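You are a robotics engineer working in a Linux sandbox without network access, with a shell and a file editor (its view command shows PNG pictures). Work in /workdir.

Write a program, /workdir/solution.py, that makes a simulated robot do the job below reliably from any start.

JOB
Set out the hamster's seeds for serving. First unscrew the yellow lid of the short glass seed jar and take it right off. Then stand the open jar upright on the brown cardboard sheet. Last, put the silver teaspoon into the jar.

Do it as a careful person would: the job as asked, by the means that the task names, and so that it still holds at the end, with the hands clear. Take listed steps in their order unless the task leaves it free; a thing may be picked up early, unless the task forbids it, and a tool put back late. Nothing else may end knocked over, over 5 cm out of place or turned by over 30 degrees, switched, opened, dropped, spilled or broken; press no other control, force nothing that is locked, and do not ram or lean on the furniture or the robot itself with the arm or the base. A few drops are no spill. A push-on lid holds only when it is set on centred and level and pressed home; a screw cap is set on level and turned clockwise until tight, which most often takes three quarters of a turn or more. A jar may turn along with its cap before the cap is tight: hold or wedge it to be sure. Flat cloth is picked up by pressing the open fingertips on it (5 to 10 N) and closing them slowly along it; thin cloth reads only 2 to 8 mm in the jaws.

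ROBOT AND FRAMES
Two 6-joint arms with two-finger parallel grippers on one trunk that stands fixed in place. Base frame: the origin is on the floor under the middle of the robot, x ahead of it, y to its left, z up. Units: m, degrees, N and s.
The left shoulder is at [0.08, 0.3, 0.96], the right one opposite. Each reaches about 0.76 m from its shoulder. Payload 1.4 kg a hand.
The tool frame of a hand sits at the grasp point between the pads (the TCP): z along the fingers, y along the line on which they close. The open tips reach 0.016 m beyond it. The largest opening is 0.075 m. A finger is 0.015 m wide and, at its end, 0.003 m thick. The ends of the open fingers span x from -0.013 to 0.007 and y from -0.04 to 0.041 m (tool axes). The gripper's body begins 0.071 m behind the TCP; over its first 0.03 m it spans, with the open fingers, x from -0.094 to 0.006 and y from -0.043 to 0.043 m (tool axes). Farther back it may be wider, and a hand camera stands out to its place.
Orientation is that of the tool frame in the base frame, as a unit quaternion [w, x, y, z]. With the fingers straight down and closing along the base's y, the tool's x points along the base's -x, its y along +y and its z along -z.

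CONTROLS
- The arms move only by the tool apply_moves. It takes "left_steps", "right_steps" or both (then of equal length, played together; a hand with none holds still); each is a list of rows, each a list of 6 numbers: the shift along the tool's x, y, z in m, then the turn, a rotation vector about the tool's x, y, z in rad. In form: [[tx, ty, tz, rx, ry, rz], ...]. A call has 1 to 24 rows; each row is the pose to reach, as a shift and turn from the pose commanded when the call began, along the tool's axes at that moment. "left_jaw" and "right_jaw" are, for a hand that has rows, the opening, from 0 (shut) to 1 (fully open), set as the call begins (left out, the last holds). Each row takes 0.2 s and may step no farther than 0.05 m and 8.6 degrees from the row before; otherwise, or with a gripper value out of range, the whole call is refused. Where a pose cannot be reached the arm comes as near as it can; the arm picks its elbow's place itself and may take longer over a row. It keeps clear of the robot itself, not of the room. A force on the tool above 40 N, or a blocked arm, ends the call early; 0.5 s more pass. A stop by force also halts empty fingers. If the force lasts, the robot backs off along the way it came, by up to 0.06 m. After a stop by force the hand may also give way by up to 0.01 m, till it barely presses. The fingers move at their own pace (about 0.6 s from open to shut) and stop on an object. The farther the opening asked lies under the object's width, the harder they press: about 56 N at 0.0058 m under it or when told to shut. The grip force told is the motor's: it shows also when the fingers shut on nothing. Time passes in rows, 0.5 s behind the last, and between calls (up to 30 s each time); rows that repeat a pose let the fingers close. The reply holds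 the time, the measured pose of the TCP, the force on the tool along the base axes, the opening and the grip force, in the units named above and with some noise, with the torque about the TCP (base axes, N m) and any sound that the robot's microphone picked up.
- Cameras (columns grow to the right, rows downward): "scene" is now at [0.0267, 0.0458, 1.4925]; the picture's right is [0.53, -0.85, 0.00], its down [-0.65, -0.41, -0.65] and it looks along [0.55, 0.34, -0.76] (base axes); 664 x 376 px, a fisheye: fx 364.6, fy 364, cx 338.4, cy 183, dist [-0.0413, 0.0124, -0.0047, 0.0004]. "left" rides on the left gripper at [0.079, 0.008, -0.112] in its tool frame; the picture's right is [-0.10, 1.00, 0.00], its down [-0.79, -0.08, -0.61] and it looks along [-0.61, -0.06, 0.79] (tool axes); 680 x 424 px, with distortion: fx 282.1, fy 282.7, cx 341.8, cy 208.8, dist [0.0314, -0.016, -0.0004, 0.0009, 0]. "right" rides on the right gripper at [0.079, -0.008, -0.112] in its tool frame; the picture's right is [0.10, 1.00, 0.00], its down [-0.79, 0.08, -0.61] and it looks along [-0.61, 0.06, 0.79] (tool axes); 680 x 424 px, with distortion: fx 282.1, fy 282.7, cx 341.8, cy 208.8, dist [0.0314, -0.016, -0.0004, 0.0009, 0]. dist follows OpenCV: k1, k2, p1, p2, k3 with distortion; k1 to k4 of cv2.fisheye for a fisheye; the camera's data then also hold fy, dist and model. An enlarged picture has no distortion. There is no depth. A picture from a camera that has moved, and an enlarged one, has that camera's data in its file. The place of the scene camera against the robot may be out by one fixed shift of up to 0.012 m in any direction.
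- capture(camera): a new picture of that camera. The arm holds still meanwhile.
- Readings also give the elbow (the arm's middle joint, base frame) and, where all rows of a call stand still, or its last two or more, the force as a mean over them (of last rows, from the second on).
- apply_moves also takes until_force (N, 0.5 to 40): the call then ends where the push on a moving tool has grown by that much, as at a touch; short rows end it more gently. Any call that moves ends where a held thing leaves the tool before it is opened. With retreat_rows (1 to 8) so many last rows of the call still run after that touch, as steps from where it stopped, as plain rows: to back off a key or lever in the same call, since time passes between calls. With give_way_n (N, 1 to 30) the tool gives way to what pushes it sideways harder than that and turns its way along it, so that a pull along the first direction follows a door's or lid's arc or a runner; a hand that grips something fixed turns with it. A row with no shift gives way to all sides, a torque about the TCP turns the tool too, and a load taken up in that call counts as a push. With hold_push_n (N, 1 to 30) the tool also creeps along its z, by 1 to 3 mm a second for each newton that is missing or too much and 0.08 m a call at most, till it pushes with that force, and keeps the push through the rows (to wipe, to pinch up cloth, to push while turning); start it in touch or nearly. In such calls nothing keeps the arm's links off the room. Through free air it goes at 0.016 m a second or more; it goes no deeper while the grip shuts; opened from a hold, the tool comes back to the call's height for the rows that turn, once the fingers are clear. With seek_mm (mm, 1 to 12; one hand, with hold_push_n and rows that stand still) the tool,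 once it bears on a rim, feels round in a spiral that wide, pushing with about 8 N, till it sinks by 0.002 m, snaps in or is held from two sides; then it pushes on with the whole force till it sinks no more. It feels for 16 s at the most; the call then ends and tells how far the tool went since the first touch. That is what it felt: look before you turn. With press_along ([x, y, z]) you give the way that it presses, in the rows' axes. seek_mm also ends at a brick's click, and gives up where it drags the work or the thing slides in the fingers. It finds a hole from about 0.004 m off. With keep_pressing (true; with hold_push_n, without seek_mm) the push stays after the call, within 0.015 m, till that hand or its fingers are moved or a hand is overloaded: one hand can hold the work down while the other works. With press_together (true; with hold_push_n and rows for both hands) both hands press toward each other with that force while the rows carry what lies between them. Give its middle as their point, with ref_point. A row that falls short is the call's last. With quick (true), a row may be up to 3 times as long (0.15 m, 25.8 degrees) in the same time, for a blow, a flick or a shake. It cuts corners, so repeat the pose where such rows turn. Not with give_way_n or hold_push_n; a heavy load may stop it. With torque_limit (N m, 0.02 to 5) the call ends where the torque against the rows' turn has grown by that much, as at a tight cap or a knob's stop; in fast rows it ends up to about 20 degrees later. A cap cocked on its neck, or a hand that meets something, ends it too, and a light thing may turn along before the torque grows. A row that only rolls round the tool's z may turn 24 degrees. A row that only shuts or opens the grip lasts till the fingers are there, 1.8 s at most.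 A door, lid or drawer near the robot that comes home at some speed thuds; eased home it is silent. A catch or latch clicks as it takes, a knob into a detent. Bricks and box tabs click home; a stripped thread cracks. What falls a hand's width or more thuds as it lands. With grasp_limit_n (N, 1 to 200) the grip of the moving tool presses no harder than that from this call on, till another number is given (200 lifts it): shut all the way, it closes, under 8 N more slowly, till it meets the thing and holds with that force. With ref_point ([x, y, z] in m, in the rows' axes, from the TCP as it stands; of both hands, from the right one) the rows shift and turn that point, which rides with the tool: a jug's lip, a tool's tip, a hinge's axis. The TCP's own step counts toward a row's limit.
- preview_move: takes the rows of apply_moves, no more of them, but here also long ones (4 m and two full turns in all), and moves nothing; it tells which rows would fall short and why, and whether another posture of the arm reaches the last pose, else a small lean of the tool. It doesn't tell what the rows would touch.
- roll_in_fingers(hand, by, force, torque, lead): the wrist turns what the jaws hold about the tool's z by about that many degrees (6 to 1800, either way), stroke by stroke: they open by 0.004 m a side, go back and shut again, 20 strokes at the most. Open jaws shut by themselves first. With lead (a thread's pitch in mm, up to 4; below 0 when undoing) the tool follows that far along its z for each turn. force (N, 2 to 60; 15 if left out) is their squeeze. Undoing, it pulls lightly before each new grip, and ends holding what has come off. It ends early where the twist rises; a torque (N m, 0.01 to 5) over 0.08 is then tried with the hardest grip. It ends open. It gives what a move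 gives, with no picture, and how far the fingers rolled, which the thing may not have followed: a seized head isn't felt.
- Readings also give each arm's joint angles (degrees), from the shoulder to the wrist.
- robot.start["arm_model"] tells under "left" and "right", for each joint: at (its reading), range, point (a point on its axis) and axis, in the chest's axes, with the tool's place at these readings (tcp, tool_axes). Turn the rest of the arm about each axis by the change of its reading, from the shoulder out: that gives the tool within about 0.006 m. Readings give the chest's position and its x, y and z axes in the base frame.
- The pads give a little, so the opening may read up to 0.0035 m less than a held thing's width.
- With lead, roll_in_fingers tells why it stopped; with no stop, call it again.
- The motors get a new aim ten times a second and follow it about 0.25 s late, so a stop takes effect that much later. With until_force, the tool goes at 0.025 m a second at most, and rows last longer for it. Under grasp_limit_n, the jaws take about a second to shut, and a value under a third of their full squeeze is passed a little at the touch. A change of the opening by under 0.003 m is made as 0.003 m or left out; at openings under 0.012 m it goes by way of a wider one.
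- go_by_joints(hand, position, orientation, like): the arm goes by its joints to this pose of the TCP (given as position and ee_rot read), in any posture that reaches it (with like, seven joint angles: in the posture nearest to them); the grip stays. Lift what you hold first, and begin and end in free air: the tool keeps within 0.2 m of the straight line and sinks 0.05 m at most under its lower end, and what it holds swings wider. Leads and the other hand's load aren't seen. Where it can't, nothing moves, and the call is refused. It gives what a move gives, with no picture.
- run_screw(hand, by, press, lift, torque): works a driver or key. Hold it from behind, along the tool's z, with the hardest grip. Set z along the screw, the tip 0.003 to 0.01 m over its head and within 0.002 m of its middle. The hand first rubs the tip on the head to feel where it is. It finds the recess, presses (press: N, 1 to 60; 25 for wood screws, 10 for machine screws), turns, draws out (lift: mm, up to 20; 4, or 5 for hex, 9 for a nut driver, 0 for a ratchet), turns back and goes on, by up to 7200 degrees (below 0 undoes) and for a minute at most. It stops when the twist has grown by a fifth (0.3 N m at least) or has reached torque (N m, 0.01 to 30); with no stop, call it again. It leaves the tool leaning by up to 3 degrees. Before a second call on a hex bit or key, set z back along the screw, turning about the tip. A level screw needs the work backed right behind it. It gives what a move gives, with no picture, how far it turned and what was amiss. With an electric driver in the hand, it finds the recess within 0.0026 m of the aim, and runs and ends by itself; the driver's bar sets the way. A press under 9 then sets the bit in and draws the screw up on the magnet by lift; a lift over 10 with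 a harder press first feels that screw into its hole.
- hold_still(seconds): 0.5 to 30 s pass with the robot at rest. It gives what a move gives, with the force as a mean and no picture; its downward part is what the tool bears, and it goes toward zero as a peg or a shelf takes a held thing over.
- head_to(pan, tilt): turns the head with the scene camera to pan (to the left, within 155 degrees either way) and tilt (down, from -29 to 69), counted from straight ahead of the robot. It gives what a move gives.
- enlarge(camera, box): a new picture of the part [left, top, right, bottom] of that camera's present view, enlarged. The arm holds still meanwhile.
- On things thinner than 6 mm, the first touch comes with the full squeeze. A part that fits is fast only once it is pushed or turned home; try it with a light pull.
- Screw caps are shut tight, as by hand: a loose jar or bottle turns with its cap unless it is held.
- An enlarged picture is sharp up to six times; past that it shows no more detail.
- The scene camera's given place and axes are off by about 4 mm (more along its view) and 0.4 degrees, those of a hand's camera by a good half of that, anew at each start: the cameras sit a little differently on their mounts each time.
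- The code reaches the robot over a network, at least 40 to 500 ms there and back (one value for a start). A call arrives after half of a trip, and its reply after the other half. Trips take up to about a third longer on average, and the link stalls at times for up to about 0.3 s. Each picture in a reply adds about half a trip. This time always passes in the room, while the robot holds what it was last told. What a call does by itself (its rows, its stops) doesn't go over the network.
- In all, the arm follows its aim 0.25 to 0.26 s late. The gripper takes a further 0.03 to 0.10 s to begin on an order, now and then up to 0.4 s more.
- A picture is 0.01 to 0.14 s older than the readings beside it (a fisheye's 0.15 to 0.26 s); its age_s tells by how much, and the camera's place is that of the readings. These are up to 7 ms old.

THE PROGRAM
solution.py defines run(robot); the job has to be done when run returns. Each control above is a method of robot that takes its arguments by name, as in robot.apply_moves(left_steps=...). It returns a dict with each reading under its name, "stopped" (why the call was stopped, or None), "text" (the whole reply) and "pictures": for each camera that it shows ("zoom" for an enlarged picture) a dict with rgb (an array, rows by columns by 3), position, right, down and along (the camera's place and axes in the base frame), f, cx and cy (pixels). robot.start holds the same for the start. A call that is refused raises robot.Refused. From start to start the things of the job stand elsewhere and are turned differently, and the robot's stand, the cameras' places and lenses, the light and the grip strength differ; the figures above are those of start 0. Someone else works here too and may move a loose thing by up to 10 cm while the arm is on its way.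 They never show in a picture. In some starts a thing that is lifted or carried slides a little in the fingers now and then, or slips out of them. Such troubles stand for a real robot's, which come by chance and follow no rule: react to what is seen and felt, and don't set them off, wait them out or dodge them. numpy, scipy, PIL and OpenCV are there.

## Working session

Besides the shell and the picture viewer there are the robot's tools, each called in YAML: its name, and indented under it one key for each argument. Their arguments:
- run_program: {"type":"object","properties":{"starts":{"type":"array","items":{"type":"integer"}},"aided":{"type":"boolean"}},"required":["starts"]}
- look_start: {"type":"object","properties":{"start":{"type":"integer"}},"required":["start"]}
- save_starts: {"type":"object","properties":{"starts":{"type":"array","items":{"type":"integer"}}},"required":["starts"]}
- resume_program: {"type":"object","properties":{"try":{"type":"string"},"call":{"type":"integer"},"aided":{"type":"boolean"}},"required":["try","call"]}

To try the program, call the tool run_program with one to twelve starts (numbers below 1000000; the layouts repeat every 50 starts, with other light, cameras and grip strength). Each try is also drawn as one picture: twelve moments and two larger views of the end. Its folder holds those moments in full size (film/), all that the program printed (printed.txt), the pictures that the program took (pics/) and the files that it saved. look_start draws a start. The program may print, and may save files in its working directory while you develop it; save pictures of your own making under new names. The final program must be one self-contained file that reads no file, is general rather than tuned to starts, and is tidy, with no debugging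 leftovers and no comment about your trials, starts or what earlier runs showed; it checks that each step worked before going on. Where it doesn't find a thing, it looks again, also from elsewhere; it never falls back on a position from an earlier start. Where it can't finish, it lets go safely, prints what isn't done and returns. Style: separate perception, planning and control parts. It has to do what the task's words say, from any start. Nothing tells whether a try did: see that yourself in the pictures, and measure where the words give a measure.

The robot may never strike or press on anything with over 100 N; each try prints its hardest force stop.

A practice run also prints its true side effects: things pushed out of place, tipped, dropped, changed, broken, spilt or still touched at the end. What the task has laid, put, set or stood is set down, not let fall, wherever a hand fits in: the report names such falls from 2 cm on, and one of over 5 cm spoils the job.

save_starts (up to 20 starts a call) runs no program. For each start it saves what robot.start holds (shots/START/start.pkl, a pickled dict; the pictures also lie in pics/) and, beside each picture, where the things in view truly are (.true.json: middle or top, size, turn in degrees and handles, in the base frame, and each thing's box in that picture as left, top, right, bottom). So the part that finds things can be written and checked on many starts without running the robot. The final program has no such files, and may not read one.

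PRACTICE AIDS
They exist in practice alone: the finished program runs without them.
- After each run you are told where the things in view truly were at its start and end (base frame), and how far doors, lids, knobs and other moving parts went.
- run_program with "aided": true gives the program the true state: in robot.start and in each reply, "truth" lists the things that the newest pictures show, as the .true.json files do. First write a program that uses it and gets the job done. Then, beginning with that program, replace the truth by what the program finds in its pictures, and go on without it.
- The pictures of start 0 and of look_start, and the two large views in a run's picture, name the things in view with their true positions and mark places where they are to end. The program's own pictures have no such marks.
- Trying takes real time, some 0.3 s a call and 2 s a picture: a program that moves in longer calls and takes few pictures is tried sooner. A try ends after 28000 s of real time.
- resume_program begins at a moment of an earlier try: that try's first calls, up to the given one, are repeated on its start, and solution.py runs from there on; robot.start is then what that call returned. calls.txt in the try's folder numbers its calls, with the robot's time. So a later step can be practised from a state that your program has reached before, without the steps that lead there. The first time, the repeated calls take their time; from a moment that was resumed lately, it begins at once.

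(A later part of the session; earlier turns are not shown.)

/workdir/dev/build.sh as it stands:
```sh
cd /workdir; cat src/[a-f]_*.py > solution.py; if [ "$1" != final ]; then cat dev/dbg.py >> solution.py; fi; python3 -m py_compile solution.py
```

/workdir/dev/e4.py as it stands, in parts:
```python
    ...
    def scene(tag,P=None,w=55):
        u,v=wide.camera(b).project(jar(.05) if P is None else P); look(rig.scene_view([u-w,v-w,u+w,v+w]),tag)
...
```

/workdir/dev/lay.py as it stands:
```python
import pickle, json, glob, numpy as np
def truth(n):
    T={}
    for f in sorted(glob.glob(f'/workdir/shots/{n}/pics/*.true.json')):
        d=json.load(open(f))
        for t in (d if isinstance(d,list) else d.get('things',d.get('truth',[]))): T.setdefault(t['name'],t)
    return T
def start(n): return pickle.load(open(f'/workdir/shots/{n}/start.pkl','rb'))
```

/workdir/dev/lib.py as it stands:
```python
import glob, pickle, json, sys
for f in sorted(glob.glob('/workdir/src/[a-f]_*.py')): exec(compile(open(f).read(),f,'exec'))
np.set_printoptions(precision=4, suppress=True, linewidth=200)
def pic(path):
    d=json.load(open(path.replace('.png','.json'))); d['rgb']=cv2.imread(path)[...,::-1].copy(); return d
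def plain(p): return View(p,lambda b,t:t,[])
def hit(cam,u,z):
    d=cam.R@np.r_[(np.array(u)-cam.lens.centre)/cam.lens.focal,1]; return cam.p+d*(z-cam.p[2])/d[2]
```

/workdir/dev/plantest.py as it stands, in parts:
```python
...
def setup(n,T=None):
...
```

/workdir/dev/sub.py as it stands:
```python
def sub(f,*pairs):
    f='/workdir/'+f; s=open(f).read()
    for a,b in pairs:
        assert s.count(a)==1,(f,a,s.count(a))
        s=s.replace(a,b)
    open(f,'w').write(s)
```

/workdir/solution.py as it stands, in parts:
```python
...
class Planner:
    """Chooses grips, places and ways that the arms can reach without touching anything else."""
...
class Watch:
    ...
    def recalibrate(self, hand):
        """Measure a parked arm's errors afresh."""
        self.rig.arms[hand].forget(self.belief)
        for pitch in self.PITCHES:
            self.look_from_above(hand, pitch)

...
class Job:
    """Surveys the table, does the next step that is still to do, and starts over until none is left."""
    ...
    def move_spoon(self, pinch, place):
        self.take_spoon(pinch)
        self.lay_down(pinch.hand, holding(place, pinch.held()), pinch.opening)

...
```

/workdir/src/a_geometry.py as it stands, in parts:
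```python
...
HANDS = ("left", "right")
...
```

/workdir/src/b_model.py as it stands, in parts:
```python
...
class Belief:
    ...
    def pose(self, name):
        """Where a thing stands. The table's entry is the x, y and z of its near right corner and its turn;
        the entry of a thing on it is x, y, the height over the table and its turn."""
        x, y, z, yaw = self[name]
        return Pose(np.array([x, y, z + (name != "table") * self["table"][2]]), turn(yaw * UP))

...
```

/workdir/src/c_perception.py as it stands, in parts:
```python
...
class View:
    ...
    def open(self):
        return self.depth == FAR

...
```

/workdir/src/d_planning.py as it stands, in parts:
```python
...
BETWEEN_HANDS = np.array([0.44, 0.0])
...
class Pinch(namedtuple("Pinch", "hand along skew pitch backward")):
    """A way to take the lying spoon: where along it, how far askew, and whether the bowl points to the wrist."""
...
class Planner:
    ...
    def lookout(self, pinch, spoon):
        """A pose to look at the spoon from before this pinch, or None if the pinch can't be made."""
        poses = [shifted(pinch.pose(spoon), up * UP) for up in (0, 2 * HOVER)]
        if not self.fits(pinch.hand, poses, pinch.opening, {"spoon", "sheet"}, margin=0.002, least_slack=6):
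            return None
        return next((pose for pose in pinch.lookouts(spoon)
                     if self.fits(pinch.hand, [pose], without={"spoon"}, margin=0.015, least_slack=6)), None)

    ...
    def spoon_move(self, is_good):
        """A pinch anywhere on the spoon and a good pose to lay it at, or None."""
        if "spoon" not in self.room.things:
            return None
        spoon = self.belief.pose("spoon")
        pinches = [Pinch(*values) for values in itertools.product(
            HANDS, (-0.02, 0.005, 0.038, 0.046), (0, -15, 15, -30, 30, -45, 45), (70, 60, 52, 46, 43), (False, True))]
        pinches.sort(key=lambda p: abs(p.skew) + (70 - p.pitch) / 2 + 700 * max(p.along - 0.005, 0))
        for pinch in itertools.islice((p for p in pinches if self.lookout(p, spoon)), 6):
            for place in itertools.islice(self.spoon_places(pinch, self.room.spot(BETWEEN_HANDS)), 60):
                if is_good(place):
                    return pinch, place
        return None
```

View /workdir/runs/037_start220/film.png

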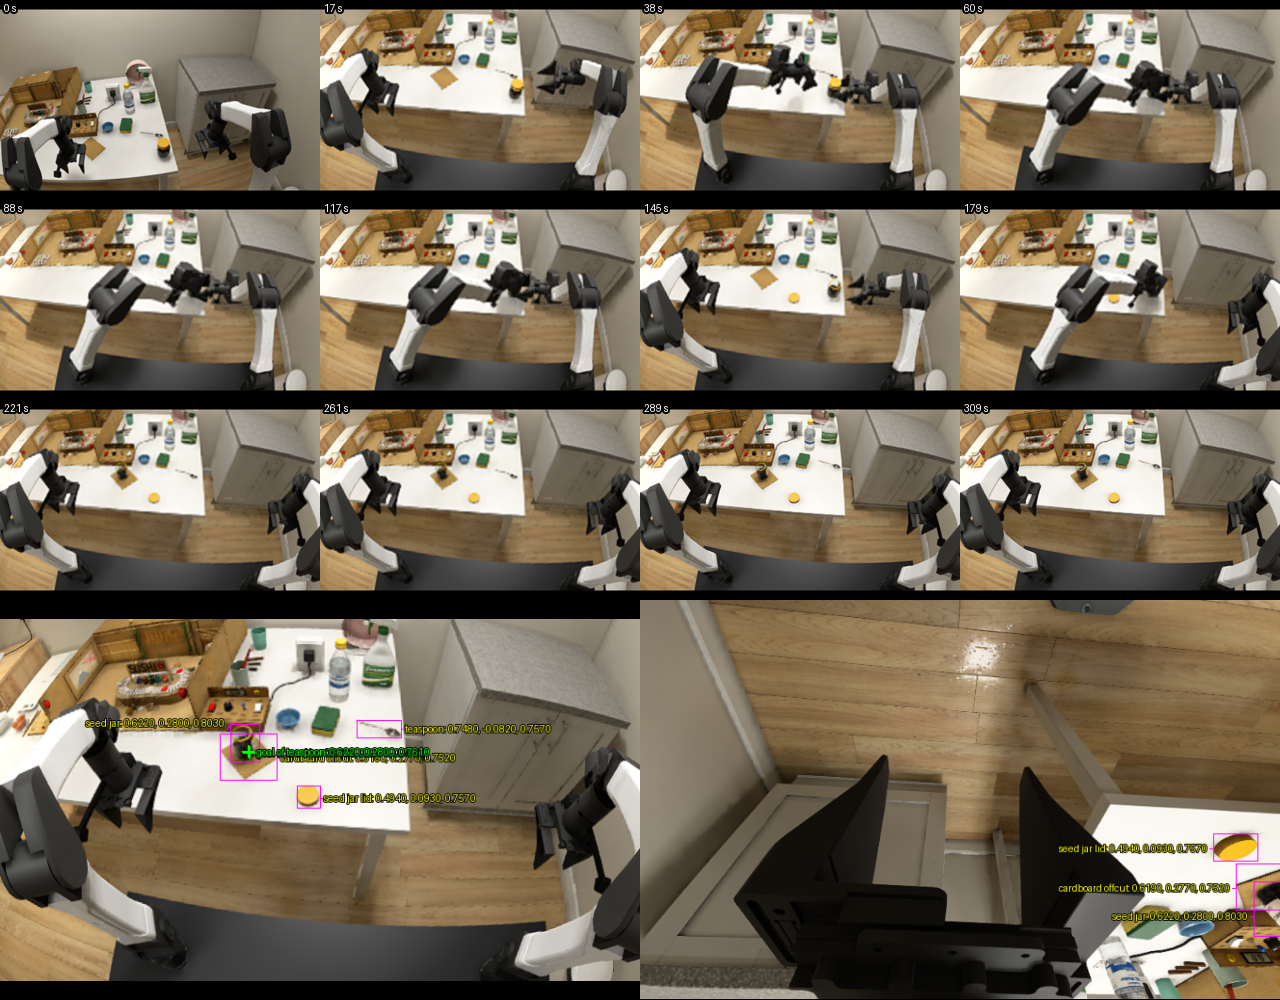

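```bash
cd /workdir && grep -E "^look" runs/037_start220/log.txt | cut -c1-150 | head -14; sed -n 1,245p src/d_planning.py
```

```text
look#6 scene s0.9 sheet1.00 jar0.97 table1.00 table0.95 jar[532 -110] err[1 -2]  
look#7 scene s1.3 jar0.85 table1.00 table0.95 jar[532 -110] err[1 -2]  
look#11 right s3.4 jar0.77 jar[543 -107] err[12 1]  
look#13 right s2.4 jar0.77 jar[545 -105] err[14 3]  
look#15 right s0.8 jar0.73 jar[546 -105] err[15 3]  
look#20 scene s1.6 jar0.80 table1.00 table0.81 jar[552 -96] err[14 3]  
look#22 left s2.6 jar0.88 table0.81 jar[549 -92] err[11 7]  
look#24 left s2.8 jar0.87 table0.80 jar[547 -90] err[9 9]  
look#26 left s2.6 jar0.79 table1.00 jar[545 -87] err[7 12]  
look#66 scene s0.2 sheet0.09 table0.82 table0.80 jar[545 -87] err[5 15]  {'sheet': False, 'table': True}
look#80 scene s0.7 sheet1.00 jar1.00 table1.00 table1.00 jar[546 -87] err[6 13]  
look#81 scene s1.0 jar0.87 table1.00 table1.00 jar[546 -88] err[6 12]  
look#84 left s0.8 jar0.85 table0.72 jar[546 -88] err[6 12]  
look#86 left s1.1 jar0.53 table0.68 jar[546 -88] err[6 12]  


# ======================================================================= planning

PARKED = {hand: Pose(np.array([0.27, y, 0.95]), tool_axes(0, 90)) for hand, y in zip(HANDS, (0.42, -0.40))}
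FINGERTIP = np.array([-0.002, 0.0, 0.014])
TRUNK_FRONT, TRUNK_TOP = 0.175, 0.85
# Where a hand stops to look on its way to a grip: so far back along the fingers, and so far up.
BODY_STOPS = ((0.14, 0.0), (0.085, 0.0), (0.05, 0.0))
HOLD_STOPS = ((0.08, 0.11), (0.08, 0.0), (0.05, 0.0))
LID_STOPS = ((0.13, 0.015), (0.085, 0.0), (0.05, 0.0))
LID_GRIP_HEIGHT, LID_LIFT, LID_JAWS = 0.099, 0.04, 0.07
HOVER = 0.025
BETWEEN_HANDS = np.array([0.44, 0.0])
HANDLE_PINCHES = (-0.033, -0.039, -0.045)  # places along the spoon, the surest first

Load = namedtuple("Load", "name pose")  # a held thing and its pose in the tool frame
Opening = namedtuple("Opening", "hold lid_grip first last")  # the lid is swung between two headings
Insertion = namedtuple("Insertion", "axes depth cost")  # the spoon's axes as it goes into the jar, and how deep

LOAD_BALLS = {"jar": np.array([(0, 0, z, JAR_RADIUS) for z in (0.04, 0.07)]),
              "lid": np.c_[ring(0.02, 0.008, np.arange(0, 360, 45)), np.full(8, 0.008)],
              "spoon": SPOON_BALLS}
POSTS = {  # upright cylinders (x, y, top, radius) that cover a standing thing
    "jar": np.array([(0, 0, LID_TOP, JAR_RADIUS)]),
    "standing spoon": np.array([(0, 0, 0.15, JAR_RADIUS)]),
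    "lid": np.array([(0, 0, 0.016, LID_RADIUS)]),
    "sheet": np.c_[box((-0.042, 0, 0.042), (-0.029, 0.029), (SHEET_THICKNESS,)), np.full(6, 0.032)],
    "spoon": np.maximum(SPOON_BALLS + [0, 0, 0.002, 0], [-1, 0, 0, 0.008]),
}


class Grip(namedtuple("Grip", "hand heading pitch height")):
    """A way to take the jar or its lid."""

    def pose(self, foot):
        return Pose(foot + self.height * UP - 0.003 * level(self.heading), tool_axes(self.heading, self.pitch))

    def stops(self, foot, stops):
        return [shifted(backed(self.pose(foot), back), up * UP) for back, up in stops]


class Pinch(namedtuple("Pinch", "hand along skew pitch backward")):
    """A way to take the lying spoon: where along it, how far askew, and whether the bowl points to the wrist."""

    @property
    def opening(self):
        return 0.065 if self.along > 0.02 else 0.04

    def pose(self, spoon):
        R = spoon.R @ tool_axes(180 * self.backward + self.skew, self.pitch)
        return Pose(placed(spoon, np.array([self.along, 0, 0.003])) - R @ FINGERTIP, R)

    def lookouts(self, spoon):
        """Poses from which the hand's camera has the whole spoon in view, the steepest first."""
        axes = [self._replace(pitch=pitch).pose(spoon).R for pitch in np.linspace(max(self.pitch, 80), self.pitch, 4)]
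        return [Pose(spoon.p + R @ [0.025, 0, -0.12], R) for R in axes]

    def held(self):
        """The spoon's pose in the tool frame once the pads have squared it up."""
        lying = Pose(np.zeros(3), np.eye(3))
        return relative(self._replace(skew=0).pose(lying), lying)


def ball_gap(a, b):
    return (np.linalg.norm(a[:, None, :3] - b[:, :3], axis=2) - a[:, None, 3] - b[:, 3]).min()


def corner_gap(outward, radii):
    """How far balls lie from a solid corner, given how far their middles lie beyond each of its faces."""
    return (np.linalg.norm(np.maximum(outward, 0), axis=-1) + np.minimum(outward.max(-1), 0) - radii).min()


def longest_run(values, step):
    """The ends of the longest stretch of values that follow each other by `step`."""
    runs = np.split(np.array(values), np.flatnonzero(np.diff(values) != step) + 1)
    run = max(runs, key=len)
    return (run[0], run[-1]) if len(run) else (0, 0)


def spoon_in_jar(insertion, foot, depth):
    """The spoon's pose with its tip so far below the jar's mouth, leaning as much over the rim as into the jar."""
    down = insertion.axes[:, 0]
    tip = foot + (JAR_HEIGHT - depth) * UP + max(depth, 0) / 2 * down * [1, 1, 0] / -down[2]
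    return Pose(tip - insertion.axes @ SPOON_TIP, insertion.axes)


def holding(thing, held):
    """The tool's pose that gives a held thing this pose."""
    R = thing.R @ held.R.T
    return Pose(thing.p - R @ held.p, R)


class Room:
    """What the arms have to keep clear of: the table, the known things on it and all other clutter."""

    CELL = 0.01

    def __init__(self, belief):
        self.belief, self.things, self.field = belief, set(), np.ones((1, 1, 1))

    def map_clutter(self, heights):
        solid = heights.T[..., None] > np.arange(0.5, 40) * self.CELL
        if solid.any():
            self.field = (ndimage.distance_transform_edt(~solid) - 0.5) * self.CELL

    def spot(self, xy):
        return at(xy, self.belief["table"][2])

    def inland(self, points):
        return within(self.belief.pose("table"), points)[..., :2].min()

    def table_gap(self, balls):
        return corner_gap(within(self.belief.pose("table"), balls[:, :3]) * [-1, -1, 1], balls[:, 3])

    def thing_gap(self, balls, without=()):
        cells = (balls[:, :3] - self.spot(WORK_AREA[0])) / self.CELL
        gaps = [(ndimage.map_coordinates(self.field, cells.T, order=1, mode="nearest") - balls[:, 3]).min()]
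        for name in self.things.difference(without):
            posts = placed(self.belief.pose(name), POSTS[name])
            aside = np.linalg.norm(balls[:, None, :2] - posts[:, :2], axis=2) - posts[:, 3]
            gaps.append(corner_gap(np.stack([aside, balls[:, None, 2] - posts[:, 2]], -1), balls[:, None, 3]))
        return min(gaps)

    def room_around(self, points, without=()):
        """How far places on the table lie from anything on it."""
        points = np.atleast_2d(points)
        return self.thing_gap(np.c_[points[:, :2], np.tile([self.belief["table"][2], 0], (len(points), 1))], without)

    def spots(self, step):
        grid = [self.spot(xy) for xy in itertools.product(*(np.arange(*span, step) for span in WORK_AREA.T))]
        return [spot for spot in grid if self.inland(spot) > 0.05]


class Planner:
    """Chooses grips, places and ways that the arms can reach without touching anything else."""

    def __init__(self, rig, room):
        self.rig, self.room, self.belief = rig, room, room.belief
        self.failed = []  # hands and poses of grips that came to nothing, and are not to be tried again

    # ---- postures

    def balls(self, hand, q, pose, opening):
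        return np.vstack([placed(pose, hand_balls(opening)), arm_balls(self.rig.arms[hand].kinematics, q)])

    def balls_at(self, hand, pose, opening):
        return self.balls(hand, self.rig.arms[hand].joints_for(self.belief, pose)[0], pose, opening)

    def other_arm(self, hand):
        other = HANDS[hand == "left"]
        return self.balls(other, self.rig.joints(other), self.rig.pose(other), self.rig.opening(other))

    def clearance(self, hand, q, pose, opening, other, without=(), load=None):
        """The least room that a posture leaves; fingertips and loads may rest on the table."""
        balls = self.balls(hand, q, pose, opening)
        resting = np.linalg.norm(balls[:, :3] - pose.p, axis=1) < 0.032 + opening / 4
        if load:
            balls = np.vstack([balls, placed(chained(pose, load.pose), LOAD_BALLS[load.name])])
            resting = np.pad(resting, (0, len(balls) - len(resting)), constant_values=True)
        outer = balls[np.linalg.norm(balls[:, :3] - self.rig.arms[hand].kinematics.base, axis=1) > 0.16]
        return min(self.room.table_gap(balls[~resting]), self.room.table_gap(balls[resting] * [1, 1, 1, 0]) + 0.012,
                   self.room.thing_gap(balls, without) - 0.002, ball_gap(balls, other) - 0.006,
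                   corner_gap(outer[:, [0, 2]] - [TRUNK_FRONT, TRUNK_TOP], outer[:, 3]))

    def fits(self, hand, poses, opening=JAW_SPAN, without=(), other=None, load=None, margin=0.005, least_slack=3):
        """Whether the hand can be at each of these poses."""
        arm, postures = self.rig.arms[hand], []
        for pose in poses:
            if arm.kinematics.inverse(pose)[1] < 0 or any(
                    hand == who and np.less(gap(pose, where), (0.015, 3)).all() for who, where in self.failed):
                return False
            q, slack = arm.joints_for(self.belief, pose)
            if slack < least_slack:
                return False
            postures.append(q)
        other = self.other_arm(hand) if other is None else other
        return all(self.clearance(hand, q, pose, opening, other, without, load) > margin
                   for q, pose in zip(postures, poses))

    def headings(self, hand, place, widest=60):
        """Headings for a hand at a place, the straightest first."""
        straight_on = heading_of(place - self.rig.arms[hand].kinematics.base)
        return [straight_on + turn_by for turn_by in sorted(range(-widest, widest + 1, 10), key=abs)]

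    def route(self, hand, goal):
        """Joint postures that lead clear of everything to a pose."""
        arm, other = self.rig.arms[hand], self.other_arm(hand)
        opening, load = self.rig.opening(hand), self.rig.loads.get(hand)
        ends = [self.rig.pose(hand), goal]
        inward = [unit((arm.kinematics.base - end.p) * [1, 1, 0]) for end in ends]
        poses = [*ends, PARKED[hand], *(shifted(end, up * UP + back * way) for end, way in zip(ends, inward)
                                        for up, back in ((0.05, 0), (0.11, 0), (0.11, 0.06), (0.18, 0.08)))]
        solved = [arm.joints_for(self.belief, pose) for pose in poses]
        if solved[1][1] < 0:
            raise Trouble(f"the {hand} hand cannot reach its goal")
        stops = [self.rig.joints(hand), solved[1][0], *(q for q, slack in solved[2:] if slack > 1)]
        stops += [q - [0, raised, 0, 0, 0, 0] for q in stops[:2] for raised in (12, 25)]
        tight = [self.clearance(hand, q, end, opening, other, load=load) - 0.004 for q, end in zip(stops, ends)]

        def is_clear(q):
            pose = arm.corrector(q, arm.kinematics.forward(q))(self.belief)
            needed = min([0.025, *(room for room, end in zip(tight, ends) if gap(pose, end)[0] < 0.12)])
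            return self.clearance(hand, q, pose, opening, other, load=load) > needed

        def last_leg_is_clear(way):
            return len(way) == 1 or all(map(is_clear, arm.sweep(stops[way[-2]], stops[way[-1]])))

        queue, reached = [(0.0, [0])], set()
        while queue:
            cost, way = heapq.heappop(queue)
            if way[-1] in reached or not last_leg_is_clear(way):
                continue
            if way[-1] == 1:
                return [q for a, b in zip(way, way[1:]) for q in arm.sweep(stops[a], stops[b])]
            reached.add(way[-1])
            for i in set(range(len(stops))) - reached:
                heapq.heappush(queue, (cost + 5 + np.linalg.norm(stops[i] - stops[way[-1]]), way + [i]))
        raise Trouble(f"there is no clear way for the {hand} hand")

    # ---- carrying the jar

    def body_grip(self, hand, foot, pitch, stops):
        grips = (Grip(hand, heading, pitch, JAR_WAIST) for heading in self.headings(hand, foot))
        return next((grip for grip in grips
                     if self.fits(hand, grip.stops(foot, ((0, 0), (0, 0.04), *stops)), without={"jar"})), None)

    def jar_grip(self, start, end):
        """A grip with which one hand can take the jar at one place and stand it at another."""
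        def farthest(hand):
            return np.linalg.norm([start, end] - self.rig.arms[hand].kinematics.base, axis=1).max()

        for pitch, hand in itertools.product((35, 42, 28, 50), sorted(HANDS, key=farthest)):
            grip = self.body_grip(hand, start, pitch, BODY_STOPS)
            if grip and self.carry(grip, start, end):
                return grip
        return None

    def carry(self, grip, start, end):
        """Tool poses that take the held jar just over the table, round other things if they can, else over them,
        and the grip that they end in; or None."""
        last = self.body_grip(grip.hand, end, grip.pitch, BODY_STOPS[1:])
        if not last:
            return None
        ignored = {"jar", "sheet"}
```

```bash
cd /workdir && sed -n '/def spoon_places/,/^$/p;/def spoon_rest/,/^$/p' src/d_planning.py; cat dev/randtest.py | head -50; sed -n '/^class Kinematics/,$p' src/a_geometry.py; grep -n "SPOON_\|^HOVER\|^FINGERTIP\|^BOWL" src/a_geometry.py
```

```text
    def spoon_places(self, pinch, near):
        """Free poses on the table at which the spoon can be laid from this pinch, the nearest first."""
        held = pinch.held()
        for spot in sorted(self.room.spots(0.035), key=lambda p: np.linalg.norm(p - near)):
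            if self.room.room_around(spot, {"spoon"}) < 0.04:
                continue
            for heading in self.headings(pinch.hand, spot, 90)[::3]:
                spoon = Pose(spot, about("z", heading + 180 * pinch.backward))
                line, pose = placed(spoon, SPOON_BALLS[:, :3]), holding(spoon, held)
                poses = [pose, shifted(pose, 2 * HOVER * UP)]
                if (self.room.inland(line) > 0.025 and self.room.room_around(line, {"spoon"}) > 0.04
                        and self.fits(pinch.hand, poses, pinch.opening, {"spoon"}, margin=0.002)):
                    yield spoon

    def spoon_rest(self, hand):
        """A tool pose that lays the held spoon back on the table."""
        held = self.rig.loads[hand].pose
        axis, along = held.R[:, 0], within(held, FINGERTIP)[0]
        pinch = Pinch(hand, along, 0, np.degrees(np.arctan2(abs(axis[0]), -np.sign(axis[0]) * axis[2])), axis[0] > 0)
        for spoon in self.spoon_places(pinch._replace(pitch=max(pinch.pitch, 46)), self.rig.pose(hand).p):
            return pinch._replace(pitch=max(pinch.pitch, 46)).pose(spoon)
        raise Trouble("there is no free place for the spoon")

exec(open('/workdir/dev/plantest.py').read().split("if __name__")[0])
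def rand(n):
    g=np.random.default_rng(n); c=np.array([g.choice([.32,.37,.42]),g.choice([-.15,-.2,-.25])])
    while True:
        j=g.uniform([.045,.04],[.25,.16]); s=g.uniform([.06,.26],[.2,.45]); p=g.uniform([.035,.05],[.25,.29]); y=g.uniform(-180,180); ys=g.uniform(-180,180)
        line=p+np.linspace(-.07,.07,9)[:,None]*level(y)[:2]
        loc=(np.c_[line-s,np.zeros(9)]@about('z',ys))[:,:2]
        if np.linalg.norm(j-s)>.18 and np.linalg.norm(line-j,axis=1).min()>.065 and line.min()>.005 and line[:,0].max()<.27 and (np.abs(loc)-SHEET_SIZE/2).max(1).min()>.03: break
    return {'water dish':{'centre':np.r_[c+.33,0]},'seed jar':{'centre':np.r_[c+j,0],'yaw':0},'cardboard offcut':{'centre':np.r_[c+s,0],'yaw':ys},'teaspoon':{'centre':np.r_[c+p,0],'yaw':y}}
def full(n):
    T=rand(n); j=setup(n,T); b=j.belief; p=j.planner; foot=b.pose('jar').p
    if p.swing(foot)*(j.room.inland(foot)>.05)==0 and not p.opening_spot(foot):
        for inl in (.15,.11,.07):
            mv=p.spoon_move(lambda place: j.room.inland(place.p) > inl and np.linalg.norm(place.p - b.pose("spoon").p) > 0.06)
            if mv: break
        pm,place=mv
        T['teaspoon']={'centre':place.p,'yaw':heading_of(place.R[:,0])}; print(n,'spoon first',end=' | ')
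    check(n,T)
if __name__=='__main__':
  for n in map(int,sys.argv[1:]):
    try: full(n)
    except Exception as e:
        T=rand(n); c=T['water dish']['centre'][:2]-.33
        print(n,'TROUBLE',repr(e),np.round(c,2),*[np.round(T[k]['centre'][:2]-c,3) for k in('seed jar','cardboard offcut','teaspoon')],round(T['teaspoon']['yaw']),flush=True)
class Kinematics:
    """One arm: base yaw, three pitch joints, wrist yaw and wrist roll (angles in degrees)."""

    MASSES = np.array([1.3, 1.0, 0.45, 0.4, 0.6])
    FINGERS_DOWN = np.array([0.0, 0.0, 90.0, 90.0, 90.0, 0.0])

    def __init__(self, model, chest):
        axes = np.array(model["axis"])
        self.real = np.linalg.norm(axes, axis=1) > 0.5
        self.limits = np.array(model["range"])[self.real]
        self.zero = np.array(model["at"])[self.real]
        self.points, self.axes = np.array(model["point"])[self.real] + chest, unit(axes[self.real])
        self.tool = Pose(np.array(model["tcp"]) + chest,
                         Rotation.from_matrix(np.array(model["tool_axes"]).T).as_matrix())
        self.tool, self.points, self.axes = self.chain(self.FINGERS_DOWN)
        self.zero = self.FINGERS_DOWN
        self.base = self.points[0]

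    def chain(self, q):
        """The tool's pose, and each joint's place and axis."""
        R, t, points, axes = np.eye(3), np.zeros(3), [], []
        for point, axis, angle in zip(self.points, self.axes, np.radians(q - self.zero)):
            points.append(R @ point + t)
            axes.append(R @ axis)
            step = turn(axis * angle)
            R, t = R @ step, R @ (point - step @ point) + t
        return Pose(R @ self.tool.p + t, R @ self.tool.R), np.array(points), np.array(axes)

    def forward(self, q):
        return self.chain(q)[0]

    def weight_torques(self, q):
        tool, points, axes = self.chain(q)
        centres = np.array([points[1:3].mean(0), points[2:4].mean(0), points[4], points[5],
                            (points[5] + tool.p) / 2])
        weights = -9.8 * self.MASSES[:, None] * UP
        return np.array([axes[j] @ np.cross(centres - points[j], weights)[max(j - 1, 0):].sum(0)
                         for j in range(6)])

    def inverse(self, pose):
        """Joint angles for a pose, and the degrees they leave to the nearest limit (below 0: unreachable)."""
        wrist0 = at(self.points[5], self.points[4][2])
        spin = pose.R @ self.tool.R.T
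        wrist = pose.p + spin @ (wrist0 - self.tool.p) - self.base
        yaw = heading_of(wrist)
        pitch, swing, roll = Rotation.from_matrix(about("z", -yaw) @ spin).as_euler("YXZ", degrees=True)
        target = (about("z", -yaw) @ wrist + about("y", pitch) @ (self.points[3] - wrist0)
                  + self.base - self.points[1])
        upper, fore = (complex(v[2], v[0]) for v in np.diff(self.points[1:4], axis=0))
        target = complex(target[2], target[0])
        cosine = (abs(target) ** 2 - abs(upper) ** 2 - abs(fore) ** 2) / (2 * abs(upper) * abs(fore))
        bend = np.arccos(np.clip(cosine, -1, 1))
        elbow = bend - np.angle(fore / upper)
        shoulder, elbow = np.degrees([np.angle(target / (upper + fore * np.exp(1j * elbow))), elbow])
        signs = np.sign([self.axes[0, 2], 1, 1, 1, self.axes[4, 0], self.axes[5, 2]])
        change = np.array([yaw, shoulder, elbow, (pitch + 270) % 360 - 270 - shoulder - elbow, swing, roll])
        q = self.zero + signs * change
        slack = min((q - self.limits[:, 0]).min(), (self.limits[:, 1] - q).min())
        return q, min(slack, np.degrees(bend) - 8, 900 * (1 - cosine) - 1)
19:SPOON_PROFILE = np.array([  # place along the spoon, half width, height
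23:BOWL, SPOON_TIP = np.array([0.046, 0.0, 0.007]), np.array([0.069, 0.0, 0.0085])
24:SPOON_ENDS = np.array([(-0.045, 0.0, 0.007), BOWL])
```

```bash
cd /workdir && cat dev/plantest.py | head -40; python3 - <<'EOF'
import json,glob,numpy as np
rows=[]
for n in range(30):
    f=glob.glob(f'shots/{n}/**/*scene.true.json',recursive=True)[0]
    T={t['name']:t for t in (lambda d: d if isinstance(d,list) else d.get('things',d))(json.load(open(f)))}
    if 'teaspoon' in T: rows.append((n,*T['teaspoon']['centre'][:2],*T['seed jar']['centre'][:2],*T['cardboard offcut']['centre'][:2]))
rows=np.array(rows); print(np.sort(rows[:,1])); print(np.sort(rows[:,3])); print(np.sort(rows[:,5]))
EOF
```

```text
exec(open('/workdir/dev/lib.py').read()); import time; sys.path.insert(0,'/workdir/dev')
from lay import truth,start
class R_:
    Refused=KeyError
def setup(n,T=None):
    r=R_(); r.start=dict(start(n%30)); j=Job(r); b=j.belief; T=T or truth(n)
    d=np.array(T['water dish']['centre'][:2])
    b.reset('table',[*(d-.33),.75,0],np.zeros(4))
    for k,m in(('jar','seed jar'),('sheet','cardboard offcut'),('spoon','teaspoon')): j.watch.note(k,Sighting(T[m]['centre'][:2],T[m]['yaw'],1))
    xs,ys=np.meshgrid(*(np.arange(a,c,.01) for a,c in WORK_AREA.T)); H=np.zeros(xs.shape)
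    H[(xs>d[0]-.035)&(ys>d[1]+.055)]=.25; H[np.hypot(xs-d[0]-.01,ys-d[1])<.045]=.06; H[(abs(xs-d[0]-.015)<.065)&(abs(ys-d[1]+.11)<.04)]=.1
    j.room.map_clutter(H)
    for h in HANDS:
        K=j.rig.arms[h].kinematics; q=K.inverse(PARKED[h])[0]; a=np.zeros(7); a[K.real]=q; P=K.forward(q)
        r.start[h+'_joint angles']=a; r.start[h+'_position']=P.p; r.start[h+'_ee_rot']=np.roll(Rotation.from_matrix(P.R).as_quat(),1)
    j.rig.scene_place=np.array([.031,.007,1.482])
    return j
def check(n,T=None):
    j=setup(n,T); b=j.belief; p=j.planner; t0=time.time(); foot=b.pose('jar').p; out=f'{n} '
    plan=p.opening(foot) if j.room.inland(foot)>.05 else None
    if not plan or plan.last-plan.first<55:
        sp=p.opening_spot(foot)
        if not sp: print(out,'NO SPOT'); return
        g=p.jar_grip(foot,sp[0]); way,_=p.carry(g,foot,sp[0]); out+=f"fetch {g.hand[0]}{g.pitch} to {np.round(sp[0][:2]-b['table'][:2],3)} z{way[3].p[2]-.805:.3f} "
        foot=sp[0]; j.watch.note('jar',Sighting(foot[:2],0,1)); plan=p.opening(foot)
    out+=f"hold {plan.hold.heading} p{plan.lid_grip.pitch} {plan.first:.0f}..{plan.last:.0f} t{time.time()-t0:.0f} "; t0=time.time()
    j.rig.loads['left']=Load('lid',relative(plan.lid_grip.pose(foot),Pose(foot+LID_BOTTOM*UP,np.eye(3))))
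    L=p.lid_place('left'); j.rig.loads.clear(); j.watch.note('lid',Sighting(L.p[:2],0,1)); out+=f"lid{np.round(L.p[:2]-foot[:2],2)} "
    e=p.place_on_sheet(); g=p.jar_grip(foot,e); way,l=p.carry(g,foot,e); out+=f"carry {g.hand[0]}{g.pitch} z{way[3].p[2]-.809:.3f} t{time.time()-t0:.0f} "; t0=time.time()
    j.watch.note('jar',Sighting(e[:2],0,1)); b.x[b.index['jar'][2]]=.004
    kn={}; pi=None
    for rnd in range(5):
        sp=b.pose('spoon')
        for along in HANDLE_PINCHES:
            pi=p.serving_pinch(sp,along,kn)
            if pi: break
            mv=p.spoon_move(lambda s:p.serving_pinch(s,along,kn)) or p.spoon_move(lambda s:np.linalg.norm(s.p[:2]-BETWEEN_HANDS)<np.linalg.norm(sp.p[:2]-BETWEEN_HANDS)-.05)
            if mv:
                pm,place=mv; j.watch.note('spoon',Sighting(place.p[:2],heading_of(place.R[:,0]),1)); out+=f"MOVE {tuple(pm)} {np.round(place.p[:2],2)} "; break
        else: raise Trouble('no serving')
[0.372 0.377 0.396 0.406 0.408 0.409 0.428 0.431 0.437 0.441 0.471 0.474
 0.474 0.475 0.476 0.478 0.482 0.483 0.485 0.49  0.495 0.5   0.519 0.538
 0.542 0.545 0.561 0.601 0.642 0.671]
[0.398 0.416 0.42  0.429 0.435 0.437 0.467 0.473 0.485 0.487 0.492 0.493
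 0.521 0.524 0.529 0.531 0.537 0.541 0.551 0.574 0.586 0.588 0.599 0.601
 0.601 0.617 0.618 0.62  0.644 0.655]
[0.389 0.432 0.434 0.455 0.459 0.462 0.467 0.472 0.48  0.481 0.482 0.487
 0.491 0.497 0.498 0.5   0.504 0.508 0.52  0.524 0.536 0.539 0.54  0.542
 0.553 0.56  0.563 0.566 0.569 0.619]
```

```bash
cd /workdir && sh dev/build.sh && cat > dev/farspoon.py <<'EOF'
exec(open('/workdir/dev/plantest.py').read().split("def check")[0])
from multiprocessing import Pool
def one(a):
    x,y=a; out=''
    for yaw in range(0,360,30):
        T={'water dish':{'centre':np.array([.75,.18,0])},'seed jar':{'centre':np.array([.62,.28,0]),'yaw':0},'cardboard offcut':{'centre':np.array([.62,.28,0]),'yaw':0},'teaspoon':{'centre':np.array([x,y,0]),'yaw':yaw}}
        j=setup(20,T); sp=j.belief.pose('spoon')
        mv=j.planner.spoon_move(lambda s:np.linalg.norm(s.p[:2]-BETWEEN_HANDS)<np.linalg.norm(sp.p[:2]-BETWEEN_HANDS)-.05)
        out+='#' if mv else '.'
    return out
if __name__=='__main__':
    xs=(.68,.70,.72,.74,.76); ys=(-.1,-.06,-.02)
    with Pool(4) as P: r=P.map(one,list(itertools.product(xs,ys)))
    for i,x in enumerate(xs): print(x,*r[3*i:3*i+3])
EOF
nproc; time python3 dev/farspoon.py
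```

```text
2
0.68 ############ ##########.# ############
0.7 ####.#####.# ###..####..# ###..####...
0.72 ###..####..# ###..####... ......###...
0.74 .....####... ......###... ............
0.76 ......##.... ............ ............
real	0m8.254s
user	0m15.641s
sys	0m0.330s
```

```bash
cd /workdir && sed -n 19,22p src/a_geometry.py && cp -r src bak/src_038 && python3 - <<'EOF'
exec(open('dev/sub.py').read())
sub('src/d_planning.py',('''        pinches = [Pinch(*values) for values in itertools.product(
            HANDS, (-0.02, 0.005, 0.038, 0.046), (0, -15, 15, -30, 30, -45, 45), (70, 60, 52, 46, 43), (False, True))]
        pinches.sort(key=lambda p: abs(p.skew) + (70 - p.pitch) / 2 + 700 * max(p.along - 0.005, 0))
''','''        pinches = [Pinch(*values) for values in itertools.product(
            HANDS, (-0.05, -0.02, 0.005, 0.038, 0.046), range(-60, 61, 15), (70, 60, 52, 46, 43), (False, True))]
        pinches.sort(key=lambda p: (abs(p.skew) > 45, abs(p.skew) + (70 - p.pitch) / 2
                                    + 700 * max(p.along - 0.005, 0) + 1500 * max(-0.02 - p.along, 0)))
'''),
('''        return 0.065 if self.along > 0.02 else 0.04''','''        return 0.065 if self.along > 0.02 or abs(self.skew) > 45 else 0.04'''))
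EOF
sh dev/build.sh; time python3 dev/farspoon.py; sed -i 's/margin=0.002, least_slack=6/margin=0.002, least_slack=2/' solution.py;  python3 dev/farspoon.py; sed -i 's/margin=0.015, least_slack=6/margin=0.015, least_slack=2/' solution.py;  python3 dev/farspoon.py
```

```text
SPOON_PROFILE = np.array([  # place along the spoon, half width, height
    (-0.069, 0.003, 0.003), (-0.05, 0.0045, 0.002), (-0.035, 0.004, 0.0045), (-0.02, 0.003, 0.0075),
    (0.0, 0.0022, 0.0115), (0.022, 0.002, 0.0125), (0.028, 0.008, 0.011), (0.036, 0.013, 0.01),
    (0.046, 0.0145, 0.0095), (0.058, 0.0118, 0.009), (0.069, 0.004, 0.0085)])
0.68 ############ ############ ############
0.7 ############ ####.#####.# ####.#######
0.72 ####.#####.# ###..####..# ###...###..#
0.74 ###..####..# ###...###... .#..........
0.76 ##....##.... ............ ............
0.68 ############ ############ ############
0.7 ############ ####.#####.# ####.#######
0.72 ####.#####.# ###..####..# ###...###..#
0.74 ###..####..# ###...###... .#..........
0.76 ##....##.... ............ ............
0.68 ############ ############ ############
0.7 ############ ####.#####.# ####.#######
0.72 ####.#####.# ###..####..# ###...###..#
0.74 ###..####..# ###...###... .#..........
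0.76 ##....##.... ............ ............
real	0m11.194s
user	0m21.313s
sys	0m0.414s
```

```bash
cd /workdir && cat > dev/skew.py <<'EOF'

# force spoon moves with the odd pinches
_lo=Planner.lookout; _F=[None]
def _lo2(self,p,s): return _lo(self,p,s) if _F[0] is None or _F[0](p) else None
Planner.lookout=_lo2
_Q=[lambda p:abs(p.skew)==60 and p.along==-0.05 and p.pitch<50, lambda p:abs(p.skew)==60 and p.along==0.046 and p.pitch<50, lambda p:abs(p.skew)==30 and p.along==-0.05 and p.pitch<50, lambda p:abs(p.skew)==60 and p.along==-0.02 and p.pitch<50]
_ss=Job.serve_spoon; _DONE=[0]
def _ss2(self):
    if not _DONE[0]:
        _DONE[0]=1
        for h in HANDS: self.watch.recalibrate(h)
    while _Q and 'spoon' in self.room.things:
        _F[0]=_Q.pop(0); sp=self.belief.pose('spoon')
        mv=self.planner.spoon_move(lambda s: np.linalg.norm(s.p-sp.p)>.03); _F[0]=None
        if mv: return self.move_spoon(*mv)
    return _ss(self)
Job.serve_spoon=_ss2
EOF
sh dev/build.sh; cat dev/skew.py >> solution.py; for s in 220 224 226 228; do grep -B3 -m1 "^recal" runs/037_start$s/log.txt | head -1 | cut -c1-60;  grep -E "^ #|^== survey|^recal" runs/037_start$s/log.txt | grep -B14 -m1 "^recal" | cut -c1-50 | grep -B1 survey; done; head -3 runs/037_start220/calls.txt | cut -c1-150
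```

```text
 #136 238s L=15 p[399 139 987] d[-1 11 -8] h0 F[-2 3 -1] T-0
 #128 221s L=17 p[269 423 953] d[-6 6 -2] h-0 F[1 
== survey
 #140 237s L=15 p[398 142 977] d[-11 4 -7] h0 F[-2 2 -1] T-0
 #132 220s L=19 p[273 426 954] d[-7 -9 -5] h-0 F[0
== survey
 #188 351s L=15 p[397 140 983] d[2 -8 5] h-0 F[-2 1 -2] T-0.
 #180 332s L=19 p[273 422 955] d[11 4 -4] h0 F[5 0
== survey
 #130 232s L=15 p[399 138 984] d[-5 5 -0] h0 F[-4 4 -3] T-0.
 #122 215s L=20 p[270 423 950] d[-5 2 -1] h-0 F[-3
== survey
1 2.5 s apply_moves
2 4.8 s apply_moves
3 6.2 s head_to
```

resume_program:
  try: "037_start224"
  call: 132
  aided: true

```text
start 224: the program crashed; ended at 220 s after 0 calls; force stops 0; side effects: none; picture: runs/038_start224/film.png
truly, at the start (base frame, m): seed jar middle [0.485, -0.148, 0.799], turned 94.0 degrees; cardboard offcut middle [0.52, 0.17, 0.752], turned 110.0 degrees; teaspoon middle [0.601, 0.01, 0.757], turned 5.0 degrees; seed jar lid middle [0.485, -0.148, 0.844], turned 94.0 degrees; direction lever middle [0.754, 0.261, 0.814], turned to -24.0 degrees (shut -24.0, open 24.0); speed dial middle [0.762, 0.313, 0.802], turned to 0.0 degrees (shut -120.0, open 120.0); belt switch middle [0.762, 0.368, 0.798], turned to -11.0 degrees (shut -11.0, open 11.0); lantern switch middle [0.762, 0.22, 0.798], turned to -11.0 degrees (shut -11.0, open 11.0); water dish middle [0.75, 0.13, 0.765], turned -90.0 degrees; lap reset button middle [0.814, 0.234, 0.814], slid to -0.0 (shut 0.0, open 0.002)
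truly, at the end (base frame, m): seed jar middle [0.526, 0.171, 0.803], turned 125.0 degrees; cardboard offcut middle [0.52, 0.17, 0.752], turned 110.0 degrees; teaspoon middle [0.601, 0.01, 0.757], turned 5.0 degrees
truly, parts that move: direction lever turns from -24 (shut) to 24 (open) degrees: -24 at the start, -24 to -24 on the way, -24 at the end; speed dial turns from -120 (shut) to 120 (open) degrees: 0 at the start, 0 to 0 on the way, 0 at the end; belt switch turns from -11 (shut) to 11 (open) degrees: -11 at the start, -11 to -11 on the way, -11 at the end; lantern switch turns from -11 (shut) to 11 (open) degrees: -11 at the start, -11 to -11 on the way, -11 at the end; lap reset button slides from 0 (shut) to 2 (open) mm: -0 at the start, -0 to -0 on the way, -0 at the end; spray bottle trigger turns from 0 (shut) to 20 (open) degrees: -0 at the start, -0 to -0 on the way, -0 at the end
Traceback (most recent call last):
  File "solution.py", line 2129, in run
    try: _run(robot)
         ~~~~^^^^^^^
  File "solution.py", line 2026, in run
    Job(robot).run()
    ~~~^^^^^^^
  File "solution.py", line 1675, in __init__
    self.rig, self.room = Rig(robot, self.belief), Room(self.belief)
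                          ~~~^^^^^^^^^^^^^^^^^^^^
  File "solution.py", line 1314, in __init__
    self.scene_place = np.array(robot.start["pictures"]["scene"]["position"])
                                ~~~~~~~~~~~~~~~~~~~~~~~^^^^^^^^^
KeyError: 'scene'
```

resume_program:
  try: "037_start228"
  call: 122
  aided: true

```text
start 228: the program crashed; ended at 215 s after 0 calls; force stops 0; side effects: none; picture: runs/039_start228/film.png
truly, at the start (base frame, m): seed jar middle [0.429, -0.106, 0.799], turned 104.0 degrees; cardboard offcut middle [0.462, 0.215, 0.752], turned 4.0 degrees; teaspoon middle [0.409, 0.061, 0.757], turned -124.0 degrees; seed jar lid middle [0.429, -0.106, 0.844], turned 104.0 degrees; lantern switch middle [0.712, 0.27, 0.798], turned to -11.0 degrees (shut -11.0, open 11.0); speed dial middle [0.712, 0.363, 0.802], turned to 0.0 degrees (shut -120.0, open 120.0); water dish middle [0.7, 0.18, 0.765], turned -90.0 degrees; belt switch middle [0.712, 0.418, 0.798], turned to -11.0 degrees (shut -11.0, open 11.0); sponge middle [0.7, 0.07, 0.766]
truly, at the end (base frame, m): seed jar middle [0.464, 0.216, 0.803], turned 143.0 degrees; cardboard offcut middle [0.462, 0.215, 0.752], turned 4.0 degrees; teaspoon middle [0.409, 0.061, 0.757], turned -124.0 degrees; seed jar lid middle [0.542, -0.098, 0.757], turned 65.0 degrees
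truly, parts that move: lantern switch turns from -11 (shut) to 11 (open) degrees: -11 at the start, -11 to -11 on the way, -11 at the end; speed dial turns from -120 (shut) to 120 (open) degrees: 0 at the start, 0 to 0 on the way, 0 at the end; belt switch turns from -11 (shut) to 11 (open) degrees: -11 at the start, -11 to -11 on the way, -11 at the end; spray bottle trigger turns from 0 (shut) to 20 (open) degrees: -0 at the start, -0 to -0 on the way, -0 at the end
Traceback (most recent call last):
  File "solution.py", line 2129, in run
    try: _run(robot)
         ~~~~^^^^^^^
  File "solution.py", line 2026, in run
    Job(robot).run()
    ~~~^^^^^^^
  File "solution.py", line 1675, in __init__
    self.rig, self.room = Rig(robot, self.belief), Room(self.belief)
                          ~~~^^^^^^^^^^^^^^^^^^^^
  File "solution.py", line 1314, in __init__
    self.scene_place = np.array(robot.start["pictures"]["scene"]["position"])
                                ~~~~~~~~~~~~~~~~~~~~~~~^^^^^^^^^
KeyError: 'scene'
```

```bash
cd /workdir && grep -n "scene_place" src/*.py | cut -c1-150 && python3 - <<'EOF'
exec(open('dev/sub.py').read())
sub('src/e_control.py',('''        self.scene_place = np.array(robot.start["pictures"]["scene"]["position"])
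''','''        self.scene_place = None  # of the scene camera, at its latest picture
'''))
EOF
sh dev/build.sh; cat dev/skew.py >> solution.py; python3 -m py_compile solution.py
```

```text
src/d_planning.py:359:        sight = np.linspace(placed(spoons[1], BOWL), self.rig.scene_place, 100)
src/e_control.py:23:        self.scene_place = np.array(robot.start["pictures"]["scene"]["position"])
src/e_control.py:71:        self.scene_place = np.array(picture["position"])
```

resume_program:
  try: "037_start224"
  call: 132
  aided: true

```text
start 224: the program ran to its end; ended at 521 s after 168 calls; force stops 0; side effects: none; picture: runs/040_start224/film.png
truly, at the start (base frame, m): seed jar middle [0.485, -0.148, 0.799], turned 94.0 degrees; cardboard offcut middle [0.52, 0.17, 0.752], turned 110.0 degrees; teaspoon middle [0.601, 0.01, 0.757], turned 5.0 degrees; seed jar lid middle [0.485, -0.148, 0.844], turned 94.0 degrees; direction lever middle [0.754, 0.261, 0.814], turned to -24.0 degrees (shut -24.0, open 24.0); speed dial middle [0.762, 0.313, 0.802], turned to 0.0 degrees (shut -120.0, open 120.0); belt switch middle [0.762, 0.368, 0.798], turned to -11.0 degrees (shut -11.0, open 11.0); lantern switch middle [0.762, 0.22, 0.798], turned to -11.0 degrees (shut -11.0, open 11.0); water dish middle [0.75, 0.13, 0.765], turned -90.0 degrees; lap reset button middle [0.814, 0.234, 0.814], slid to -0.0 (shut 0.0, open 0.002)
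truly, at the end (base frame, m): seed jar middle [0.526, 0.171, 0.803], turned 125.0 degrees; cardboard offcut middle [0.52, 0.17, 0.752], turned 110.0 degrees; teaspoon middle [0.536, 0.163, 0.834], turned 145.0 degrees; seed jar lid middle [0.541, -0.145, 0.757], turned 26.0 degrees
truly, parts that move: direction lever turns from -24 (shut) to 24 (open) degrees: -24 at the start, -24 to -24 on the way, -24 at the end; speed dial turns from -120 (shut) to 120 (open) degrees: 0 at the start, 0 to 0 on the way, 0 at the end; belt switch turns from -11 (shut) to 11 (open) degrees: -11 at the start, -11 to -11 on the way, -11 at the end; lantern switch turns from -11 (shut) to 11 (open) degrees: -11 at the start, -11 to -11 on the way, -11 at the end; lap reset button slides from 0 (shut) to 2 (open) mm: -0 at the start, -0 to -0 on the way, -0 at the end; spray bottle trigger turns from 0 (shut) to 20 (open) degrees: -0 at the start, -0 to -0 on the way, -0 at the end
Done: the open jar stands on the cardboard sheet with the teaspoon in it.
```

resume_program:
  try: "037_start228"
  call: 122
  aided: true

```text
start 228: the program ran to its end; ended at 733 s after 264 calls; force stops 0; side effects: teaspoon on the floor; teaspoon was dropped, not set down; picture: runs/041_start228/film.png
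truly, at the start (base frame, m): seed jar middle [0.429, -0.106, 0.799], turned 104.0 degrees; cardboard offcut middle [0.462, 0.215, 0.752], turned 4.0 degrees; teaspoon middle [0.409, 0.061, 0.757], turned -124.0 degrees; seed jar lid middle [0.429, -0.106, 0.844], turned 104.0 degrees; lantern switch middle [0.712, 0.27, 0.798], turned to -11.0 degrees (shut -11.0, open 11.0); speed dial middle [0.712, 0.363, 0.802], turned to 0.0 degrees (shut -120.0, open 120.0); water dish middle [0.7, 0.18, 0.765], turned -90.0 degrees; belt switch middle [0.712, 0.418, 0.798], turned to -11.0 degrees (shut -11.0, open 11.0); sponge middle [0.7, 0.07, 0.766]
truly, at the end (base frame, m): seed jar middle [0.464, 0.216, 0.803], turned 143.0 degrees; cardboard offcut middle [0.462, 0.215, 0.752], turned 4.0 degrees; teaspoon middle [0.307, 0.16, 0.007], turned 20.0 degrees; seed jar lid middle [0.542, -0.098, 0.757], turned 65.0 degrees
truly, parts that move: lantern switch turns from -11 (shut) to 11 (open) degrees: -11 at the start, -11 to -11 on the way, -11 at the end; speed dial turns from -120 (shut) to 120 (open) degrees: 0 at the start, 0 to 0 on the way, 0 at the end; belt switch turns from -11 (shut) to 11 (open) degrees: -11 at the start, -11 to -11 on the way, -11 at the end; direction lever turns from -24 (shut) to 24 (open) degrees: -24 at the start, -24 to -24 on the way, -24 at the end; lap reset button slides from 0 (shut) to 2 (open) mm: -0 at the start, -0 to -0 on the way, -0 at the end
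Starting over, as the left hand missed the spoon.
Starting over, as the spoon is not where it was.
Starting over, as the spoon is not where it was.
Starting over, as the spoon is not where it was.
Starting over, as the spoon is not where it was.
Starting over, as the spoon is not where it was.
Starting over, as the spoon is not where it was.
Starting over, as the spoon is not where it was.
Starting over, as the spoon is not where it was.
Starting over, as the spoon is not where it was.
Starting over, as the spoon is not where it was.
Starting over, as the spoon is not where it was.
Starting over, as the spoon is not where it was.
Starting over, as the spoon is not where it was.
Starting over, as the spoon is not where it was.
Starting over, as the spoon is not where it was.
Not finished: the spoon is not in the jar.
```

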